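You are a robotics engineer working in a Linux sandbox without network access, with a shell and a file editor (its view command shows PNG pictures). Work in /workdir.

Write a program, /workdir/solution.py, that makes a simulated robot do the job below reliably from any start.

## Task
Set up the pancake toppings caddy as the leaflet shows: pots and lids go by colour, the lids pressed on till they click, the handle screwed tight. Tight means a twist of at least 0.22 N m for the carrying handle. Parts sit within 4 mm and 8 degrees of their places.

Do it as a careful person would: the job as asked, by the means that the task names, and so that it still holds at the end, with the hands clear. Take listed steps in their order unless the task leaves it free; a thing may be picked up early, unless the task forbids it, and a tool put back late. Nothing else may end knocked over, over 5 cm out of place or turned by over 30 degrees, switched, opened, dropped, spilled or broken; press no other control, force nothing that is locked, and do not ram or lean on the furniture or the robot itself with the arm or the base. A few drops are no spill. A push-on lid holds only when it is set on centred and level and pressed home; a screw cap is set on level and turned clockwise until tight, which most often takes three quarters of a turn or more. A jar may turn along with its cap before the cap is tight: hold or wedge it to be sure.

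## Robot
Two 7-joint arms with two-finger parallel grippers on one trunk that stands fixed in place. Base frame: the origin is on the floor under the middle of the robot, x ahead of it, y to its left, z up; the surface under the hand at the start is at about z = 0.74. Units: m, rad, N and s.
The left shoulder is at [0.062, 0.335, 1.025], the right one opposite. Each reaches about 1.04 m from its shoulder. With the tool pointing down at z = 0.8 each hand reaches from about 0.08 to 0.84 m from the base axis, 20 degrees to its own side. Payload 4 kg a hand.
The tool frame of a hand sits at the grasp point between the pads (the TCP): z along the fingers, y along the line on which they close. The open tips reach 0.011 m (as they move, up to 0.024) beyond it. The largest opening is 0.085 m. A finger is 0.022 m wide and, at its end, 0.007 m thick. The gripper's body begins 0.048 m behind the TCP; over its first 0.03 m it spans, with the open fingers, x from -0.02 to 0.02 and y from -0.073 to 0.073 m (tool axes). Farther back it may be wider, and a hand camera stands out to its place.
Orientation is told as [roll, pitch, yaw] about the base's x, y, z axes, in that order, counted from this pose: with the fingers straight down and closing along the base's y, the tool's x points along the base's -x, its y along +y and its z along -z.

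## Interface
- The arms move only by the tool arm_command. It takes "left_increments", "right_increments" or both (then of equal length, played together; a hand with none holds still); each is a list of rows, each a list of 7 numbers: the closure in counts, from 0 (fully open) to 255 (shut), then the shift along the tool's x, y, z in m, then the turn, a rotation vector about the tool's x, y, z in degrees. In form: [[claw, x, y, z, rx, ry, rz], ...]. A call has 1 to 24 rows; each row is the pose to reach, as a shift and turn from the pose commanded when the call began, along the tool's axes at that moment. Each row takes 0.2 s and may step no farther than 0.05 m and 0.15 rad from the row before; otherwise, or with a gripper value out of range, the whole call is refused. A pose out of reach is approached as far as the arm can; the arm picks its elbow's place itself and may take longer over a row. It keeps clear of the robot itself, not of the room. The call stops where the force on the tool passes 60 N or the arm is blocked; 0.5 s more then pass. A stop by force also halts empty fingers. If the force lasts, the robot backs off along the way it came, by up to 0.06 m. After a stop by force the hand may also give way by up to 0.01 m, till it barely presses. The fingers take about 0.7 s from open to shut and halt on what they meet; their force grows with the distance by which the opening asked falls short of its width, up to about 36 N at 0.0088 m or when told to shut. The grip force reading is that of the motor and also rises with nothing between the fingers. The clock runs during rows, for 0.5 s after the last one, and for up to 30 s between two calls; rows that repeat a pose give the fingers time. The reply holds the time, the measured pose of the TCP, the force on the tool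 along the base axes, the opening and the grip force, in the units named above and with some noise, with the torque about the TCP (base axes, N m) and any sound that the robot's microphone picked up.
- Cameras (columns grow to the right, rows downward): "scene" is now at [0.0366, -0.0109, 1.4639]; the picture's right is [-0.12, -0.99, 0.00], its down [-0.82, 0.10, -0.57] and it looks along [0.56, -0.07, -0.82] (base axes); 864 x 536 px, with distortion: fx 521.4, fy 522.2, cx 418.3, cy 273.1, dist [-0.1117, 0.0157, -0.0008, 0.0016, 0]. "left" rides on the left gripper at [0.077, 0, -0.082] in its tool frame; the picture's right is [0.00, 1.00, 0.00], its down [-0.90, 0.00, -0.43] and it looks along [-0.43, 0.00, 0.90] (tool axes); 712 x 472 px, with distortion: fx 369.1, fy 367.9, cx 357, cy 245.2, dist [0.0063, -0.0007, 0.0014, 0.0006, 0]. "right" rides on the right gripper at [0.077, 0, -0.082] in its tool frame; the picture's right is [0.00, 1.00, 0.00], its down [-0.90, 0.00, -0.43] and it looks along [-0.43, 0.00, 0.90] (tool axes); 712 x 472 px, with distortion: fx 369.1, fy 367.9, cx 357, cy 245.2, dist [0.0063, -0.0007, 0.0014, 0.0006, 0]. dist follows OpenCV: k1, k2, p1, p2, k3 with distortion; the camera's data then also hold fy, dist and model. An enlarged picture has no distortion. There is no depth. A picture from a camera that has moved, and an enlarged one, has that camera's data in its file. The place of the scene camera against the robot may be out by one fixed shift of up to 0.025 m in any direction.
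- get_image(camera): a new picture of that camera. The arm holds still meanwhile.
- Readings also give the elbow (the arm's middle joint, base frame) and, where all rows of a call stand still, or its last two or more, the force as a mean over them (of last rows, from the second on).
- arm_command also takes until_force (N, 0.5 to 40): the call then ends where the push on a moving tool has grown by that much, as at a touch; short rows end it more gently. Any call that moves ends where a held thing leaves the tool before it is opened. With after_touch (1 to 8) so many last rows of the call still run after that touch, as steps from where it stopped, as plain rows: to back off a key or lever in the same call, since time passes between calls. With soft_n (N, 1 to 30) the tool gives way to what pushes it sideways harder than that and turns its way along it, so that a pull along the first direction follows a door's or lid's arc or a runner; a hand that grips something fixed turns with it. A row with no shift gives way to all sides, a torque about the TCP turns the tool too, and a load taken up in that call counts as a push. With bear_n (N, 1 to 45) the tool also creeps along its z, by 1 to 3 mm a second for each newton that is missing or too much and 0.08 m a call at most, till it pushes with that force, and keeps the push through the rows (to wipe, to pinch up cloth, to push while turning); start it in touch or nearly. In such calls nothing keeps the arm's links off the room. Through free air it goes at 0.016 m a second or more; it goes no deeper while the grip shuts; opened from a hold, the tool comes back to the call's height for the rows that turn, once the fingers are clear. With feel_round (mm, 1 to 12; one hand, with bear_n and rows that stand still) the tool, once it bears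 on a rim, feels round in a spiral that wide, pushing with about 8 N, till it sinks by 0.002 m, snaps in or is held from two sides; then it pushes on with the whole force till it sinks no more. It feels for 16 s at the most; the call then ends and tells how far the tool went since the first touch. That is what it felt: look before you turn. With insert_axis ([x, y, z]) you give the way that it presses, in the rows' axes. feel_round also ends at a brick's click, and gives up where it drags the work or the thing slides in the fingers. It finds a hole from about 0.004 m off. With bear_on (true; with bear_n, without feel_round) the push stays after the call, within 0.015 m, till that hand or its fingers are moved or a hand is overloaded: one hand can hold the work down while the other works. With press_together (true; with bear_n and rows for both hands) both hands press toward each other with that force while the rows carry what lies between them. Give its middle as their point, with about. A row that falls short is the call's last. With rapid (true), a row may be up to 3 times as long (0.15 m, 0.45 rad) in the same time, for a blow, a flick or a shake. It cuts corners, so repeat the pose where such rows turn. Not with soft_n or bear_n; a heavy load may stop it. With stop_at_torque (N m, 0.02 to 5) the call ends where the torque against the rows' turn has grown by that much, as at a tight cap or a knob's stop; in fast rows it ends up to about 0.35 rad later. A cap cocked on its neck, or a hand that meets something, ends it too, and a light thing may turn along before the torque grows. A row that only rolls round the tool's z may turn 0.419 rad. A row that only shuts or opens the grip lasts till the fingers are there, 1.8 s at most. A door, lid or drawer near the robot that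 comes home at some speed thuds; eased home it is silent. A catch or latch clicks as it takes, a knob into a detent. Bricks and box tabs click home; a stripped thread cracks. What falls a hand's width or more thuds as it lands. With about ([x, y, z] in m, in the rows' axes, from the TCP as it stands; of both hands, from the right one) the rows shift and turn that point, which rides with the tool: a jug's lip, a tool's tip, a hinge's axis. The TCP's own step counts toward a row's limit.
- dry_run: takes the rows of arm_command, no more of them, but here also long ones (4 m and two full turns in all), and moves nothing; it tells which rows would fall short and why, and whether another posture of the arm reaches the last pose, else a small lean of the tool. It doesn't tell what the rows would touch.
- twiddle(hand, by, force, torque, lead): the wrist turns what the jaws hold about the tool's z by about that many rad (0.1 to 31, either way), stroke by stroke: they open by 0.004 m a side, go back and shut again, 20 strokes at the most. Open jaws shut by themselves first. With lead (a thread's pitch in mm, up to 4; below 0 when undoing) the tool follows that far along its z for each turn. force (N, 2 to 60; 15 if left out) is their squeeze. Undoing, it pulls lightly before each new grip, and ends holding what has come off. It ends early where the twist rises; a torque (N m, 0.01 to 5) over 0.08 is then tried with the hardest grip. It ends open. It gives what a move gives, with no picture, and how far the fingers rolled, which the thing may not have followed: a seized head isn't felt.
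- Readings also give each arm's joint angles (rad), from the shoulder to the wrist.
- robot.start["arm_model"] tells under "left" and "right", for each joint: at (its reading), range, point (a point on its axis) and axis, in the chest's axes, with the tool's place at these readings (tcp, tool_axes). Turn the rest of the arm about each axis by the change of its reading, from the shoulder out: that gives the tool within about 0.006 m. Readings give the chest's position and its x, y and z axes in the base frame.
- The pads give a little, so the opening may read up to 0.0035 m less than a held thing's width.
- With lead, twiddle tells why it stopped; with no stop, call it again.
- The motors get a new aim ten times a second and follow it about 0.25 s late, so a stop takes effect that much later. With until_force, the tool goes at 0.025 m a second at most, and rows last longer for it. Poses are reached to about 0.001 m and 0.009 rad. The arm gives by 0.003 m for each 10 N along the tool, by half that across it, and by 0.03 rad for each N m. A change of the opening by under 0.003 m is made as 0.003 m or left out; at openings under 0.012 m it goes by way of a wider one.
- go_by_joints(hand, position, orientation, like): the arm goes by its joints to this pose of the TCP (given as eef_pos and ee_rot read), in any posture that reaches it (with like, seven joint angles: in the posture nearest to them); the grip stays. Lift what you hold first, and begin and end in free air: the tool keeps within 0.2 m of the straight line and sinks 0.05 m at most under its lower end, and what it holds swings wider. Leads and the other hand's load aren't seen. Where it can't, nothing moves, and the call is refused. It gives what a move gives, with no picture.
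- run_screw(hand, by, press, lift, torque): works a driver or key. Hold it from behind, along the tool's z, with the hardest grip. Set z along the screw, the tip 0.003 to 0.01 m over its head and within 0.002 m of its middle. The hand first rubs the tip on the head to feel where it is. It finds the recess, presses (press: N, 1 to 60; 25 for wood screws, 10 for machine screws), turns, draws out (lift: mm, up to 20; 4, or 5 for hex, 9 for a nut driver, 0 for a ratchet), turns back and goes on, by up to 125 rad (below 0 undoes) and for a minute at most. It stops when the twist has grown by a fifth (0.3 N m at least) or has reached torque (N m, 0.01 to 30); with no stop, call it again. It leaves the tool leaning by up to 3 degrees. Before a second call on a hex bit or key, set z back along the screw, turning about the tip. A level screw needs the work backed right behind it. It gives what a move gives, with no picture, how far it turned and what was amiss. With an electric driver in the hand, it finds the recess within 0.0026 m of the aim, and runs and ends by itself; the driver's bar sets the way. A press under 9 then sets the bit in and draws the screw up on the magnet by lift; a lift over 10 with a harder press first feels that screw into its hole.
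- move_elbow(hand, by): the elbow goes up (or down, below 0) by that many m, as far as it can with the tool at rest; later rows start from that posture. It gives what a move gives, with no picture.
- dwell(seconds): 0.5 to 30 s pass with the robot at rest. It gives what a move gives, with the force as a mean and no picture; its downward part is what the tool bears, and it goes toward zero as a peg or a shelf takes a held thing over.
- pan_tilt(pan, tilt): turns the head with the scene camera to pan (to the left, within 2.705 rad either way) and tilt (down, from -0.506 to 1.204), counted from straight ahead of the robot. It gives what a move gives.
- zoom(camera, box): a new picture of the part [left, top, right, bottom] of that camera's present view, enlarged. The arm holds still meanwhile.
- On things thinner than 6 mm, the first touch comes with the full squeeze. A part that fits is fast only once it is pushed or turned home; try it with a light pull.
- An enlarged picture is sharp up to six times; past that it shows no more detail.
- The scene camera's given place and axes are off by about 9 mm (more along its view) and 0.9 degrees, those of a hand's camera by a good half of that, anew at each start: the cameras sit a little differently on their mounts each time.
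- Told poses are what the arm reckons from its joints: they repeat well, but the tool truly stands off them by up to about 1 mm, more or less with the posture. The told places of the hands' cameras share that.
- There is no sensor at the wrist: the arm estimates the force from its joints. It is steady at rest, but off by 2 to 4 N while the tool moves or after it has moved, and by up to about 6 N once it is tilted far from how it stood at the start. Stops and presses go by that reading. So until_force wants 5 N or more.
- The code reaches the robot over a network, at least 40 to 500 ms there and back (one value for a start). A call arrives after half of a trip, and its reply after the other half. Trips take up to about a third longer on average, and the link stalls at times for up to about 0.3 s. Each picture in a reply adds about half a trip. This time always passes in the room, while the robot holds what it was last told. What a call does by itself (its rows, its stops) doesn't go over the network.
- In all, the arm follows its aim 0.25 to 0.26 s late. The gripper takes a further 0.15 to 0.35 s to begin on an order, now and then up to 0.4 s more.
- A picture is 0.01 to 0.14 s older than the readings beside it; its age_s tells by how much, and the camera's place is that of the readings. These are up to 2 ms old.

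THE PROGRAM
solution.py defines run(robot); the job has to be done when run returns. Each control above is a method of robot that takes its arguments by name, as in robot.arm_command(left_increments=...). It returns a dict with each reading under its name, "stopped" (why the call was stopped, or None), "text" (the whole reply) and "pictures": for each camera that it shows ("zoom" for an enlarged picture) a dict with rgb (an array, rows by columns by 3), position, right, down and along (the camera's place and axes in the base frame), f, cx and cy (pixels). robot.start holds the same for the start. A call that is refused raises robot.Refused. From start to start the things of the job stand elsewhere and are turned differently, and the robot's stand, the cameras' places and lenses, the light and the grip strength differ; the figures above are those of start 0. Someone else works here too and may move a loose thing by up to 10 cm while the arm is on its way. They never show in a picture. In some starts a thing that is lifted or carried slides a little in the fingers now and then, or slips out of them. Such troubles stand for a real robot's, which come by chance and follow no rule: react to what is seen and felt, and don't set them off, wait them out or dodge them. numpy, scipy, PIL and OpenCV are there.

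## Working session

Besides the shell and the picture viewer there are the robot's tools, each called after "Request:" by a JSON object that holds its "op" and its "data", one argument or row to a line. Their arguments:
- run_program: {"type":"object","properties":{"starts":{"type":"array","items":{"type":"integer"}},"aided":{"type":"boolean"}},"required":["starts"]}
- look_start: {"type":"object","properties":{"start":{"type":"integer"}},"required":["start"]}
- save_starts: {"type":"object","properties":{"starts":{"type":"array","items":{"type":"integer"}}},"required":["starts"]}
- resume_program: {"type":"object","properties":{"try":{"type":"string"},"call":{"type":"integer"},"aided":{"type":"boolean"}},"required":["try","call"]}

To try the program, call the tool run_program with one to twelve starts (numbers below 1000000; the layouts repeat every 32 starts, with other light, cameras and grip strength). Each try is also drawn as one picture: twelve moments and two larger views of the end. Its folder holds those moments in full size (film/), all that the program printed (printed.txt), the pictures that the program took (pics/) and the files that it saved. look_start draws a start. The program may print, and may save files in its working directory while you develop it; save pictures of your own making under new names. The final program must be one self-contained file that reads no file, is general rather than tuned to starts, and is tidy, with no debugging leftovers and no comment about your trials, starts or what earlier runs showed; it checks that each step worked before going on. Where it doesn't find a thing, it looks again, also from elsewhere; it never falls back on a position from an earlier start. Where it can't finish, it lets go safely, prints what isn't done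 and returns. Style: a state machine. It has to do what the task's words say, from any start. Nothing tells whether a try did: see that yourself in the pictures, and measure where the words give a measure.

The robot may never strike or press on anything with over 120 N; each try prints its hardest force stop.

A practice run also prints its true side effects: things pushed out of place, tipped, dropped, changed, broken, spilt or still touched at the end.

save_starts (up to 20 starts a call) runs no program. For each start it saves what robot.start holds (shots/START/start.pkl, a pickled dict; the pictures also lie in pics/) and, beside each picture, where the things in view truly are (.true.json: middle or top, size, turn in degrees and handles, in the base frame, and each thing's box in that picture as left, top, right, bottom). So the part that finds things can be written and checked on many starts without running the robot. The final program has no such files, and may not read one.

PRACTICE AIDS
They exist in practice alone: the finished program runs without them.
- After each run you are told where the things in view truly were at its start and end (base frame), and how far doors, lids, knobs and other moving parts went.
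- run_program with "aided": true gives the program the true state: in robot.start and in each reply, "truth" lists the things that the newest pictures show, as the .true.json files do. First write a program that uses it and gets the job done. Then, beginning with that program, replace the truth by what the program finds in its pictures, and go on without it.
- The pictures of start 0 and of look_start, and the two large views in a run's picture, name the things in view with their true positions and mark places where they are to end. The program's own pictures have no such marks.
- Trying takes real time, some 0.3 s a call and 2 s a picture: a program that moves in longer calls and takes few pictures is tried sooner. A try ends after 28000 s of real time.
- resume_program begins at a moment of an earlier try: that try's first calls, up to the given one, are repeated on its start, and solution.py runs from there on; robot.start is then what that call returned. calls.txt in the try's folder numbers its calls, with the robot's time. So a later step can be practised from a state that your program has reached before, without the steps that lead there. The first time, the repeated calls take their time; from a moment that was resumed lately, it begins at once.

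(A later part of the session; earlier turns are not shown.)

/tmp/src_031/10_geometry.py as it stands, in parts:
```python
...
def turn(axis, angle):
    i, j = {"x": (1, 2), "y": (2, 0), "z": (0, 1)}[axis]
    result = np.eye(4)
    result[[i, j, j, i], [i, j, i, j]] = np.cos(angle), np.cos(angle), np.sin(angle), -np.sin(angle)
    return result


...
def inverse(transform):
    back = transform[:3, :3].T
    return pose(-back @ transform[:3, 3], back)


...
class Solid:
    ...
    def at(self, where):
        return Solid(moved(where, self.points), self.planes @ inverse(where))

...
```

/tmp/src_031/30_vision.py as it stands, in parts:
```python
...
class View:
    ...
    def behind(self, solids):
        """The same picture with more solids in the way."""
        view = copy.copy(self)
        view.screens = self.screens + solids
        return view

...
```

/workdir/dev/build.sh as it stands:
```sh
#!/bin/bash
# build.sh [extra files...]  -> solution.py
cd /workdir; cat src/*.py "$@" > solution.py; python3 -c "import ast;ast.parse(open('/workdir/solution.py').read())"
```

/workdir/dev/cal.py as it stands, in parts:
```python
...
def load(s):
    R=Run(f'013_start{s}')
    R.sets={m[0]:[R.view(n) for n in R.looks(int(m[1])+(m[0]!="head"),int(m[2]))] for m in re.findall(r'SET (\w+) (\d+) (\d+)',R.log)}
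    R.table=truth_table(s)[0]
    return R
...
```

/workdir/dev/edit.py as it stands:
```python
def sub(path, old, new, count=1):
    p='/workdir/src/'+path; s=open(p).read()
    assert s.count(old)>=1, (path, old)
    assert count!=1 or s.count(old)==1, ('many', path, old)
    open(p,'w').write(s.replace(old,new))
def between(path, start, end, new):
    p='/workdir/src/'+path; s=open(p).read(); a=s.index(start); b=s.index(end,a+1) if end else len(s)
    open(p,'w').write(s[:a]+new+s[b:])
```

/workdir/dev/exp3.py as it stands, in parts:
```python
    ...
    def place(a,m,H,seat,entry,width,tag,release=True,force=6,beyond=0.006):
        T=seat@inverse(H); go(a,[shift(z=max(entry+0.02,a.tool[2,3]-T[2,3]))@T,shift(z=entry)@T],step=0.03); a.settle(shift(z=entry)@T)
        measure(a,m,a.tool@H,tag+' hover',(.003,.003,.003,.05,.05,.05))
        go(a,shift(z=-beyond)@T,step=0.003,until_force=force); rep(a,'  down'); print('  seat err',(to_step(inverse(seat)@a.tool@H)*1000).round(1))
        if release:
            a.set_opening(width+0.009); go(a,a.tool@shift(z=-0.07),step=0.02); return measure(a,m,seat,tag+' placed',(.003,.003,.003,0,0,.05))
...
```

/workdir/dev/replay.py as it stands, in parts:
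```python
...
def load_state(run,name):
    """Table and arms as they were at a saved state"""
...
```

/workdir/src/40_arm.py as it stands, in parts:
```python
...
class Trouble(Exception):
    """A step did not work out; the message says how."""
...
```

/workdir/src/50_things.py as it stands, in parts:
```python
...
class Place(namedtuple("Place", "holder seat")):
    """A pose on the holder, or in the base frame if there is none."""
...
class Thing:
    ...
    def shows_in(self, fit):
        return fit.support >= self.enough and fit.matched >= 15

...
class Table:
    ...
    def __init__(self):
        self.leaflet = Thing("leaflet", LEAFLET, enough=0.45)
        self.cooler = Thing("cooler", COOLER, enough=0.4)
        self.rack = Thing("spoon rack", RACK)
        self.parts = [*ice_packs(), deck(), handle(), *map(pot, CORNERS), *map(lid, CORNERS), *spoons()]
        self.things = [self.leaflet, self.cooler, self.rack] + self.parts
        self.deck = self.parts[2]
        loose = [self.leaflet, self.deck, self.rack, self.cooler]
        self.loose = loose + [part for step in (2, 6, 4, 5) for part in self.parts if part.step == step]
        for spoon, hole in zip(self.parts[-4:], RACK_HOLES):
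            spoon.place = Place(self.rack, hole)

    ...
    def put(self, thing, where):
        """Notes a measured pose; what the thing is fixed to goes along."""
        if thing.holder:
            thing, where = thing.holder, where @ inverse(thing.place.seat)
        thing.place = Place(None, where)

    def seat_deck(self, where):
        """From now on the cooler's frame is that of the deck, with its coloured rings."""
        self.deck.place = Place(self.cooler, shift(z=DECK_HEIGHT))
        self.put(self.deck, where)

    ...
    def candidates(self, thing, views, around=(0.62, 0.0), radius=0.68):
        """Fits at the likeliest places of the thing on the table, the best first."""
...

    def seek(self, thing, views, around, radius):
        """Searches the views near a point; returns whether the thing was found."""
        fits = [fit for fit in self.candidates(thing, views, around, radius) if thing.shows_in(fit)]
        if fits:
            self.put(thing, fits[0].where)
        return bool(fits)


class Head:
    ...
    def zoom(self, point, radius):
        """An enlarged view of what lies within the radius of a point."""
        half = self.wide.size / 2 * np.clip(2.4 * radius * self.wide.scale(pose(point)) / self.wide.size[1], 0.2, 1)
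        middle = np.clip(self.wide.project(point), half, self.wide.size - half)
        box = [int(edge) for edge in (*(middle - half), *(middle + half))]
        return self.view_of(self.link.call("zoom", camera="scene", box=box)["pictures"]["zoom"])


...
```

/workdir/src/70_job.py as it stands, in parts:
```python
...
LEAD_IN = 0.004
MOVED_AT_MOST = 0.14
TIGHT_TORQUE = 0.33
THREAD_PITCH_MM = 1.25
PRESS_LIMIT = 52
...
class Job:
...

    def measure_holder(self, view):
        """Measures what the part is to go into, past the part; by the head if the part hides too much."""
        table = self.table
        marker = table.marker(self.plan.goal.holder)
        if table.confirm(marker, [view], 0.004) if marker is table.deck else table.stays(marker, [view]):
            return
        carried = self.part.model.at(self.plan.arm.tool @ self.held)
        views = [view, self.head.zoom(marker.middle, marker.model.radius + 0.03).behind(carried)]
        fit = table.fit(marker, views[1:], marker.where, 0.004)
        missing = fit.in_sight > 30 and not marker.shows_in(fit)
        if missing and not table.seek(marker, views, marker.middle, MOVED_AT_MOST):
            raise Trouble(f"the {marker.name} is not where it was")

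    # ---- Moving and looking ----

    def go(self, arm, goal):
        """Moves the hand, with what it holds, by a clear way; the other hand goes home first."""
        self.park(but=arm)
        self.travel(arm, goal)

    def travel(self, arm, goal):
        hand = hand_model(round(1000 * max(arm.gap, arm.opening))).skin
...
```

```bash
cd /workdir; python3 - <<'EOF'
exec(open('dev/edit.py').read())
between('70_job.py','    def measure_holder(self, view):','    # ---- Moving and looking ----','''    def measure_holder(self, view):
        """Measures what the part is to go into, past the part; by the head if the part hides too much."""
        table = self.table
        marker = table.marker(self.plan.goal.holder)
        fit = table.fit(marker, [view], marker.where, 0.004)
        if marker.shows_in(fit) and fit.support >= PLAINLY:
            if marker is table.deck:
                table.put(marker, fit.where)
            return
        carried = self.part.model.at(self.plan.arm.tool @ self.held)
        views = [view, self.head.zoom(marker.middle, marker.model.radius + 0.03).behind(carried)]
        fit = table.fit(marker, views[1:], marker.where, 0.004)
        if fit.in_sight > 30 and fit.support < PLAINLY:
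            elsewhere = table.seek(marker, views, marker.middle, MOVED_AT_MOST, better_than=fit.support + 0.12)
            if not (elsewhere or marker.shows_in(fit)):
                raise Trouble(f"the {marker.name} is not where it was")

''')
sub('70_job.py','MOVED_AT_MOST = 0.14\n','MOVED_AT_MOST = 0.14\nPLAINLY = 0.6\n')
sub('50_things.py','''    def seek(self, thing, views, around, radius):
        """Searches the views near a point; returns whether the thing was found."""
        fits = [fit for fit in self.candidates(thing, views, around, radius) if thing.shows_in(fit)]
''','''    def seek(self, thing, views, around, radius, better_than=0.0):
        """Searches the views near a point; returns whether the thing was found."""
        fits = [fit for fit in self.candidates(thing, views, around, radius)
                if thing.shows_in(fit) and fit.support > better_than]
''')
sub('50_things.py','''            thing, where = thing.holder, where @ inverse(thing.place.seat)
        thing.place = Place(None, where)
''','''            thing, where = thing.holder, where @ inverse(thing.place.seat)
        elif thing is self.cooler and where[:3, 0] @ self.cooler_heading < 0:
            where = where @ turn("z", np.pi)
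        if thing is self.cooler:
            self.cooler_heading = where[:3, 0]
        thing.place = Place(None, where)
''')
sub('50_things.py','''        self.deck = self.parts[2]
''','''        self.deck = self.parts[2]
        self.cooler_heading = np.zeros(3)   # its ends look alike, so it is taken to have turned the shorter way
''')
EOF
grep -n "put(" src/*.py; cat /tmp/ps_a.txt /tmp/ps_b.txt
```

```text
src/50_things.py:225:    def put(self, thing, where):
src/50_things.py:238:        self.put(self.deck, where)
src/50_things.py:279:            self.put(thing, fit.where)
src/50_things.py:369:            self.put(thing, fit.where)
src/50_things.py:376:            self.put(thing, fits[0].where)
src/50_things.py:431:        table.put(thing, sightings[thing][0].where)
src/70_job.py:400:                table.put(marker, fit.where)
0 0 (543 -46 -180) ok {'regrip handle': 2} 37s
31 11 (536 -45 18) ok {'regrip handle': 1} 31s
```

```bash
cd /workdir; grep -h "APPROACH handle" runs/032_start*/log.txt runs/031_start*/log.txt | cut -c1-170; python3 -c "
import pickle; print(pickle.load(open('dev/layouts.pkl','rb')))"; cat /tmp/ps_a.txt /tmp/ps_b.txt
```

```text
154|242 APPROACH handle right cost 9.8 w36 yaw -125 lean 26 final False from (664.5 237.0 755.4) to (630.0 240.0 740.0)
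189|307 APPROACH handle left cost 0.4 w36 yaw 165 lean 0 final True from (630.0 240.0 772.0) to (577.7 52.7 813.5)
205|379 APPROACH handle left cost 15.4 w36 yaw -174 lean 14 final False from (648.1 158.0 755.1) to (495.9 227.5 751.7)
237|444 APPROACH handle left cost 10.1 w36 yaw -120 lean 27 final False from (480.0 200.0 755.9) to (480.0 200.0 740.0)
268|504 APPROACH handle left cost 0.5 w36 yaw 165 lean 0 final True from (480.0 200.0 772.0) to (495.9 -19.4 813.5)
181|362 APPROACH handle left cost 0.8 w36 yaw -141 lean 1 final True from (704.1 239.2 780.4) to (573.0 -70.3 813.5)
156|266 APPROACH handle left cost 16.4 w22 yaw 102 lean 2 final False from (662.9 297.1 755.1) to (615.9 307.5 751.7)
188|329 APPROACH handle right cost 10.0 w36 yaw -120 lean 27 final False from (600.0 280.0 755.9) to (600.0 280.0 740.0)
220|401 APPROACH handle left cost 0.7 w36 yaw -180 lean 0 final True from (600.0 280.0 772.0) to (506.7 -31.5 813.5)
152|241 APPROACH handle right cost 9.8 w36 yaw -125 lean 26 final False from (664.2 237.1 755.5) to (630.0 240.0 740.0)
185|305 APPROACH handle left cost 0.4 w36 yaw 165 lean 0 final True from (630.0 240.0 772.0) to (576.8 53.1 813.5)
129|229 APPROACH handle left cost 17.4 w36 yaw 127 lean 22 final False from (830.1 281.5 755.8) to (615.9 227.5 751.7)
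160|284 APPROACH handle right cost 10.3 w36 yaw -120 lean 27 final False from (600.0 200.0 755.9) to (600.0 200.0 740.0)
188|357 APPROACH handle left cost 0.5 w36 yaw 165 lean 0 final True from (600.0 200.0 772.0) to (468.9 14.7 813.5)
296|514 APPROACH handle left cost 15.1 w36 yaw -174 lean 15 final False from (648.3 158.1 755.0) to (525.9 187.5 751.7)
323|573 APPROACH handle left cost 9.9 w36 yaw -120 lean 27 final False from (510.0 160.0 755.9) to (510.0 160.0 740.0)
358|652 APPROACH handle left cost 10.4 w36 yaw -118 lean 27 final False from (511.1 158.5 755.9) to (510.0 160.0 740.0)
395|750 APPROACH handle left cost 10.9 w36 yaw -118 lean 27 final False from (511.5 158.4 755.9) to (510.0 160.0 740.0)
432|847 APPROACH handle left cost 11.4 w36 yaw -118 lean 27 final False from (511.4 158.4 755.9) to (510.0 160.0 740.0)
469|943 APPROACH handle left cost 11.9 w36 yaw -118 lean 27 final False from (511.3 158.4 755.9) to (510.0 160.0 740.0)
506|1039 APPROACH handle left cost 12.4 w36 yaw -118 lean 27 final False from (511.2 158.5 755.9) to (510.0 160.0 740.0)
543|1132 APPROACH handle left cost 12.9 w36 yaw -118 lean 27 final False from (511.4 158.6 755.9) to (510.0 160.0 740.0)
580|1225 APPROACH handle left cost 13.4 w36 yaw -118 lean 27 final False from (511.4 158.6 755.9) to (510.0 160.0 740.0)
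617|1317 APPROACH handle left cost 13.9 w36 yaw -118 lean 27 final False from (511.3 158.3 755.9) to (510.0 160.0 740.0)
654|1410 APPROACH handle left cost 14.3 w36 yaw 62 lean 0 final False from (511.5 158.4 755.9) to (478.3 160.0 751.7)
685|1477 APPROACH handle left cost 10.0 w36 yaw -180 lean 27 final False from (510.0 160.0 755.9) to (510.0 160.0 740.0)
718|1546 APPROACH handle left cost 0.4 w36 yaw 165 lean 0 final True from (510.0 160.0 772.0) to (494.6 -21.1 813.5)
158|295 APPROACH handle left cost 10.4 w36 yaw -171 lean 28 final False from (854.3 275.5 755.9) to (570.0 240.0 740.0)
188|360 APPROACH handle left cost 0.6 w36 yaw 165 lean 0 final True from (570.0 240.0 772.0) to (560.5 -51.4 813.5)
{5: ('022_start37', '38_choose'), 3: ('028_start131', '42_choose'), 7: ('022_start39', '38_choose'), 14: ('028_start206', '42_choose'), 0: ('026_start64', '38_choose'), 1: ('023_start65', '38_choose'), 4: ('023_start68', '38_choose'), 6: ('023_start70', '38_choose'), 8: ('028_start200', '43_choose'), 9: ('028_start201', '43_choose'), 10: ('023_start74', '39_choose'), 11: ('028_start203', '42_choose'), 12: ('026_start108', '38_choose'), 13: ('028_start205', '42_choose'), 15: ('023_start79', '38_choose'), 16: ('032_start16', '42_choose'), 17: ('031_start17', '40_choose'), 18: ('032_start18', '42_choose'), 19: ('032_start19', '42_choose'), 20: ('031_start20', '42_choose'), 21: ('032_start21', '43_choose')}
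0 0 (543 -46 -180) ok {'regrip handle': 2} 37s
31 11 (536 -45 18) ok {'regrip handle': 1} 31s
```

```bash
sleep 420; cat /tmp/ps_a.txt /tmp/ps_b.txt
```

```text
0 0 (543 -46 -180) ok {'regrip handle': 2} 37s
1 1 (488 9 69) ok {'regrip handle': 2} 34s
2 3 (580 -31 78) ok {'regrip handle': 1, 'regrip blue lid': 1, 'regrip spoon': 1} 45s
3 4 (383 -170 49) ok {'regrip handle': 1} 27s
4 5 (529 -108 -176) ok {'regrip handle': 1} 30s
5 6 (550 -34 9) ok {'regrip handle': 1} 30s
6 7 (449 -19 -154) ok {'regrip handle': 2} 37s
7 8 (553 -0 -176) ok {'regrip handle': 2} 36s
8 9 (584 28 -96) ok {'regrip handle': 2, 'regrip blue pot': 1} 38s
9 10 (536 60 -5) ok {'regrip handle': 2} 33s
10 11 (500 -20 18) ok {'regrip handle': 1} 29s
11 12 (466 53 30) ok {'regrip handle': 1} 29s
12 13 (511 27 142) ok {'regrip handle': 1} 29s
13 14 (553 -79 90) ok {'push ice pack': 1, 'regrip ice pack': 1, 'regrip handle': 2, 'lean24 blue pot': 1} 39s
31 11 (536 -45 18) ok {'regrip handle': 1} 31s
32 12 (544 36 30) ok {'regrip handle': 1, 'lean24 blue pot': 1} 30s
33 13 (441 53 142) ok {'regrip handle': 1} 28s
34 14 (557 0 90) ok {'push ice pack': 1, 'regrip ice pack': 1, 'regrip handle': 2, 'lean24 blue pot': 1} 41s
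35 15 (534 10 -90) ok {'regrip ice pack': 1, 'regrip handle': 1} 34s
36 16 (547 -11 3) ok {'regrip handle': 1} 31s
37 17 (440 74 42) ok {'regrip ice pack': 1, 'regrip handle': 2, 'regrip blue lid': 1} 51s
38 18 (442 -16 166) ok {'regrip handle': 2} 36s
39 19 (498 -72 1) ok {'regrip handle': 2, 'regrip spoon': 1} 40s
40 20 (500 -43 -174) ok {'regrip handle': 1} 29s
41 21 (520 60 -3) ok {'push handle': 1, 'regrip handle': 2} 55s
42 0 (492 -27 -180) ok {'regrip handle': 2} 35s
```

```bash
sleep 500; cat /tmp/ps_a.txt /tmp/ps_b.txt | grep -v " ok " ; cat /tmp/ps_a.txt /tmp/ps_b.txt | wc -l; grep -h "ROUTE" /tmp/ps_a.txt /tmp/ps_b.txt
```

```text
18 19 (571 -71 1) DEAD handle [728. 248. 756.] {'push ice pack': 1} 31s
52
```

```bash
cd /workdir; pkill -f plansim; cat /tmp/ps_a.txt /tmp/ps_b.txt | grep -E "^(18|19|2[0-9]|4[3-9]|5[0-9]) " | cut -c1-150; dev/build.sh dev/debug.py; python3 - <<'EOF'
exec(open('/workdir/dev/replay.py').read())
t,arms,_=load_state('032_start19','42_choose')
for th in (t.parts[3],t.rack): print(th.name, th.where.round(3))
EOF
```

```text
18 19 (571 -71 1) DEAD handle [728. 248. 756.] {'push ice pack': 1} 31s
19 20 (559 -52 -174) ok {'push ice pack': 1, 'regrip handle': 1, 'lean24 blue pot': 1} 43s
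20 21 (561 -6 177) ok {'push handle': 1, 'regrip handle': 2} 55s
21 0 (501 -24 -180) ok {'regrip handle': 2} 35s
22 1 (454 48 69) ok {'regrip handle': 2, 'regrip spoon': 4, 'lean24 spoon': 3} 60s
23 3 (528 -0 -102) ok {'regrip handle': 1, 'regrip spoon': 4, 'lean24 spoon': 3} 55s
24 4 (415 -202 49) ok {'regrip handle': 1} 27s
25 5 (550 -74 -176) ok {'regrip handle': 1} 28s
26 6 (496 -31 9) ok {'regrip handle': 1} 28s
43 1 (464 -26 69) ok {'regrip handle': 2, 'regrip spoon': 4} 131s
44 3 (499 24 78) ok {'regrip handle': 1, 'regrip blue lid': 1} 38s
45 4 (372 -240 49) ok {'regrip handle': 1, 'lean24 spoon': 1} 24s
46 5 (518 -31 -176) ok {'regrip handle': 2} 35s
47 6 (505 -24 9) ok {'regrip handle': 1} 29s
48 7 (368 -26 -154) ok {'regrip handle': 2} 33s
49 8 (504 57 -176) ok {'regrip handle': 2, 'lean24 blue pot': 1} 34s
50 9 (529 58 -96) ok {'regrip handle': 2} 35s
51 10 (534 113 -5) ok {'regrip handle': 2} 33s
52 11 (444 -69 18) ok {'regrip handle': 1} 28s
53 12 (549 59 30) ok {'push handle': 1, 'regrip handle': 1} 44s
54 13 (487 -15 142) ok {'regrip handle': 1, 'regrip blue lid': 1} 39s
55 14 (564 -26 90) ok {'push ice pack': 1, 'regrip ice pack': 1, 'regrip handle': 2, 'lean24 blue pot': 1} 37s
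handle [[-0.306 -0.1    0.947  0.697]
 [ 0.952 -0.041  0.303  0.238]
 [ 0.008  0.994  0.108  0.753]
 [ 0.     0.     0.     1.   ]]
spoon rack [[-0.202  0.979 -0.     0.73 ]
 [-0.979 -0.202 -0.     0.369]
 [-0.    -0.     1.     0.74 ]
 [ 0.     0.     0.     1.   ]]
```

Request:
{"op": "run_program", "data": {
  "starts": [51,53,33]
}}

```text
start 51: the program ran to its end; ended at 1220 s after 602 calls; force stops 0; side effects: none; picture: runs/033_start51/film.png
truly, at the start (base frame, m): marble cooler middle [0.572, -0.071, 0.783], turned -180.0 degrees; ice pack middle [0.686, 0.103, 0.748], turned 97.0 degrees; ice pack middle [0.735, -0.08, 0.748], turned 0.0 degrees; sour cream pot middle [0.668, -0.385, 0.766], turned 87.0 degrees; apple sauce pot middle [0.545, -0.215, 0.766], turned -138.0 degrees; chives pot middle [0.722, -0.241, 0.766], turned -62.0 degrees; cranberry pot middle [0.634, -0.277, 0.766], turned -109.0 degrees; caddy deck middle [0.46, 0.264, 0.754], turned 2.0 degrees; topping spoon middle [0.746, 0.441, 0.809], turned -102.0 degrees; topping spoon middle [0.736, 0.392, 0.809], turned -102.0 degrees; topping spoon middle [0.726, 0.343, 0.809], turned -102.0 degrees; topping spoon middle [0.716, 0.294, 0.809], turned -102.0 degrees; blue pot lid middle [0.819, -0.48, 0.752], turned -16.0 degrees; yellow pot lid middle [0.437, -0.373, 0.752], turned 94.0 degrees; green pot lid middle [0.549, -0.416, 0.752], turned -28.0 degrees; red pot lid middle [0.437, -0.233, 0.752], turned -125.0 degrees
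truly, at the end (base frame, m): marble cooler middle [0.572, -0.07, 0.783], turned -180.0 degrees; ice pack middle [0.522, -0.07, 0.762], turned 0.0 degrees; sour cream pot middle [0.522, -0.031, 0.797], turned 102.0 degrees; apple sauce pot middle [0.622, -0.03, 0.797], turned -120.0 degrees; chives pot middle [0.522, -0.109, 0.797], turned -46.0 degrees; cranberry pot middle [0.622, -0.107, 0.797], turned -143.0 degrees; caddy deck middle [0.572, -0.07, 0.799], turned 1.0 degrees; topping spoon middle [0.667, -0.108, 0.815], turned 1.0 degrees; topping spoon middle [0.666, -0.03, 0.815], turned 0.0 degrees; topping spoon middle [0.477, -0.11, 0.815], turned 0.0 degrees; topping spoon middle [0.476, -0.032, 0.815], turned 1.0 degrees; blue pot lid middle [0.522, -0.031, 0.828], turned 32.0 degrees; yellow pot lid middle [0.622, -0.03, 0.828], turned 129.0 degrees; green pot lid middle [0.522, -0.109, 0.828], turned 16.0 degrees; red pot lid middle [0.622, -0.107, 0.828], turned -121.0 degrees; carrying handle middle [0.572, -0.07, 0.846], turned -98.0 degrees
The caddy is set up.

start 53: the program ran to its end; ended at 1187 s after 568 calls; force stops 0; side effects: none; picture: runs/033_start53/film.png
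truly, at the start (base frame, m): marble cooler middle [0.561, -0.006, 0.783], turned -3.0 degrees; ice pack middle [0.731, 0.077, 0.748], turned -7.0 degrees; ice pack middle [0.742, -0.077, 0.748], turned -2.0 degrees; sour cream pot middle [0.747, -0.299, 0.766], turned -90.0 degrees; apple sauce pot middle [0.616, -0.219, 0.766], turned -72.0 degrees; chives pot middle [0.719, -0.216, 0.766], turned -113.0 degrees; cranberry pot middle [0.583, -0.309, 0.766], turned -78.0 degrees; caddy deck middle [0.502, 0.316, 0.754], turned -61.0 degrees; topping spoon middle [0.733, 0.406, 0.809], turned -92.0 degrees; topping spoon middle [0.731, 0.356, 0.809], turned -92.0 degrees; topping spoon middle [0.73, 0.306, 0.809], turned -92.0 degrees; topping spoon middle [0.728, 0.256, 0.809], turned -92.0 degrees; blue pot lid middle [0.739, -0.391, 0.752], turned -114.0 degrees; yellow pot lid middle [0.428, -0.285, 0.752], turned 63.0 degrees; green pot lid middle [0.49, -0.433, 0.752], turned -115.0 degrees; red pot lid middle [0.341, -0.043, 0.752], turned 59.0 degrees
truly, at the end (base frame, m): marble cooler middle [0.562, -0.006, 0.783], turned -3.0 degrees; ice pack middle [0.512, -0.002, 0.762], turned -3.0 degrees; sour cream pot middle [0.515, 0.036, 0.797], turned -124.0 degrees; apple sauce pot middle [0.614, 0.031, 0.797], turned -57.0 degrees; chives pot middle [0.511, -0.042, 0.797], turned -89.0 degrees; cranberry pot middle [0.611, -0.047, 0.797], turned -78.0 degrees; caddy deck middle [0.562, -0.006, 0.799], turned -3.0 degrees; topping spoon middle [0.655, -0.049, 0.815], turned -2.0 degrees; topping spoon middle [0.659, 0.028, 0.815], turned -3.0 degrees; topping spoon middle [0.465, -0.04, 0.815], turned -2.0 degrees; topping spoon middle [0.47, 0.038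, 0.815], turned -3.0 degrees; blue pot lid middle [0.515, 0.036, 0.828], turned -97.0 degrees; yellow pot lid middle [0.614, 0.031, 0.828], turned 80.0 degrees; green pot lid middle [0.511, -0.042, 0.828], turned -76.0 degrees; red pot lid middle [0.611, -0.047, 0.828], turned 25.0 degrees; carrying handle middle [0.562, -0.006, 0.846], turned -154.0 degrees
The caddy is set up.

start 33: the program ran to its end; ended at 1120 s after 574 calls; force stops 0; side effects: none; picture: runs/033_start33/film.png
truly, at the start (base frame, m): marble cooler middle [0.49, 0.01, 0.783], turned 69.0 degrees; ice pack middle [0.735, 0.08, 0.748], turned 0.0 degrees; ice pack middle [0.687, -0.074, 0.748], turned 170.0 degrees; sour cream pot middle [0.769, -0.29, 0.766], turned -69.0 degrees; apple sauce pot middle [0.549, -0.192, 0.766], turned -146.0 degrees; chives pot middle [0.698, -0.203, 0.766], turned -78.0 degrees; cranberry pot middle [0.647, -0.308, 0.766], turned -57.0 degrees; caddy deck middle [0.489, 0.353, 0.754], turned -174.0 degrees; topping spoon middle [0.73, 0.443, 0.809], turned -81.0 degrees; topping spoon middle [0.737, 0.394, 0.809], turned -81.0 degrees; topping spoon middle [0.745, 0.344, 0.809], turned -81.0 degrees; topping spoon middle [0.752, 0.295, 0.809], turned -81.0 degrees; blue pot lid middle [0.774, -0.427, 0.752], turned -23.0 degrees; yellow pot lid middle [0.468, -0.341, 0.752], turned 170.0 degrees; green pot lid middle [0.496, -0.468, 0.752], turned -141.0 degrees; red pot lid middle [0.453, -0.198, 0.752], turned -100.0 degrees
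truly, at the end (base frame, m): marble cooler middle [0.49, 0.009, 0.783], turned 69.0 degrees; sour cream pot middle [0.435, -0.024, 0.797], turned -35.0 degrees; apple sauce pot middle [0.472, 0.069, 0.797], turned -91.0 degrees; chives pot middle [0.507, -0.052, 0.797], turned -16.0 degrees; cranberry pot middle [0.545, 0.041, 0.797], turned -12.0 degrees; caddy deck middle [0.49, 0.009, 0.799], turned 69.0 degrees; topping spoon middle [0.56, 0.083, 0.815], turned 69.0 degrees; topping spoon middle [0.488, 0.112, 0.815], turned 68.0 degrees; topping spoon middle [0.491, -0.094, 0.815], turned 69.0 degrees; topping spoon middle [0.419, -0.066, 0.815], turned 68.0 degrees; blue pot lid middle [0.435, -0.024, 0.828], turned 30.0 degrees; yellow pot lid middle [0.472, 0.069, 0.828], turned -144.0 degrees; green pot lid middle [0.507, -0.052, 0.828], turned -74.0 degrees; red pot lid middle [0.545, 0.041, 0.828], turned -84.0 degrees; carrying handle middle [0.49, 0.009, 0.846], turned 55.0 degrees; end cap middle [0.505, 0.495, 0.748], turned -90.0 degrees
The caddy is set up.
```

```bash
cd /workdir; for r in 033_start51 033_start53 033_start33; do echo == $r; grep -E "TROUBLE|SLID|cpu|PUSH|exam|APPROACH (spoon|handle)" runs/$r/log.txt | cut -c1-160; done
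```

```text
== 033_start51
27|76   cpu 10
43|112   exam handle 0.2 (729.4 248.4) True (704.3 238.8 779.7) 
50|133   exam handle 0.06 (704.3 238.8) True (704.1 239.4 779.8) 
54|133   cpu 22
82|190 PUSH ice pack 
165|349 APPROACH handle left cost 0.8 w36 yaw -136 lean 1 final True from (704.1 239.4 779.8) to (571.2 -70.4 813.5)
171|361   exam handle 0.06 (704.1 239.4) True (704.2 239.5 779.9) 
404|832 APPROACH spoon left cost 1.7 w11 yaw 78 lean 0 final True from (716.9 294.7 809.2) to (476.5 -32.6 754.0)
436|892 APPROACH spoon left cost 2.1 w11 yaw 78 lean 0 final True from (726.4 343.7 809.3) to (476.7 -110.0 754.0)
468|951 APPROACH spoon left cost 7.3 w11 yaw 78 lean 0 final False from (736.5 392.4 809.3) to (715.8 294.5 748.0)
502|1019 APPROACH spoon left cost 2.6 w11 yaw 168 lean 12 final True from (716.1 294.1 809.3) to (666.2 -30.2 754.0)
529|1069 APPROACH spoon left cost 9.5 w11 yaw 78 lean 0 final False from (746.5 441.1 809.3) to (716.1 294.2 748.0)
564|1137 APPROACH spoon left cost 4.4 w11 yaw 168 lean 24 final True from (716.1 294.5 809.3) to (666.3 -108.4 754.0)
== 033_start53
27|77   cpu 9
45|115   exam handle 0.2 (672.0 266.4) True (671.9 266.6 755.9) 
53|144   exam handle 0.06 (671.9 266.6) True (671.3 266.4 755.9) 
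57|144   cpu 22
151|322 APPROACH handle left cost 18.4 w22 yaw -77 lean 15 final False from (671.3 266.4 755.9) to (585.9 292.5 751.7)
159|350   exam handle 0.06 (671.3 266.4) True (671.5 266.2 755.9) 
161|365   cpu 11
181|395 APPROACH handle left cost 10.0 w36 yaw 120 lean 27 final False from (570.0 320.0 755.9) to (570.0 320.0 740.0)
188|415   exam handle 0.06 (570.0 320.0) True (575.0 323.3 755.9) 
190|431   cpu 11
208|458 APPROACH handle left cost 0.7 w36 yaw -180 lean 0 final True from (570.0 320.0 772.0) to (562.8 -5.7 813.5)
447|936 APPROACH spoon left cost 1.8 w11 yaw 88 lean 0 final True from (728.6 255.9 809.2) to (470.9 37.2 754.0)
476|995 APPROACH spoon left cost 2.0 w11 yaw 88 lean 0 final True from (729.7 306.7 809.3) to (466.5 -40.0 754.0)
508|1054 APPROACH spoon left cost 2.2 w11 yaw 88 lean 0 final True from (731.4 356.5 809.3) to (659.9 29.2 754.0)
531|1101 APPROACH spoon left cost 3.6 w11 yaw 88 lean 12 final True from (733.4 406.8 809.3) to (655.7 -49.2 754.0)
== 033_start33
27|74   cpu 9
45|108   exam handle 0.2 (743.2 186.7) True (742.1 186.2 755.9) 
52|132   exam handle 0.06 (742.1 186.2) True (742.2 186.4 755.9) 
56|132   cpu 23
154|302 APPROACH handle left cost 15.1 w36 yaw 136 lean 15 final False from (742.2 186.4 755.9) to (615.9 172.5 751.7)
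161|326   exam handle 0.06 (742.2 186.4) True (741.8 186.1 755.9) 
163|339   cpu 10
187|372 APPROACH handle left cost 9.8 w36 yaw -60 lean 27 final False from (600.0 200.0 755.9) to (600.0 200.0 740.0)
193|388   exam handle 0.06 (600.0 200.0) True (596.8 198.9 755.9) 
196|408   cpu 11
220|445 APPROACH handle left cost 0.5 w36 yaw 165 lean 0 final True from (600.0 200.0 772.0) to (489.8 9.3 813.5)
448|880 APPROACH spoon left cost 2.0 w11 yaw -81 lean 0 final True from (729.8 443.7 809.2) to (559.9 83.3 754.0)
482|940 APPROACH spoon left cost 2.0 w11 yaw -81 lean 0 final True from (737.0 394.0 809.3) to (488.7 111.1 754.0)
506|982 APPROACH spoon left cost 2.3 w11 yaw -81 lean 0 final True from (744.8 344.6 809.3) to (491.8 -93.9 754.0)
533|1032 APPROACH spoon left cost 2.5 w11 yaw -81 lean 0 final True from (752.7 294.8 809.3) to (419.3 -65.4 754.0)
```

```bash
cd /workdir; dev/build.sh; cp -r src /tmp/src_034; cp solution.py dev/solution_034.py; awk 'length>120' solution.py | wc -l; python3 -m pyflakes solution.py 2>&1 | head
```

```text
0
python3.13: No module named pyflakes
```

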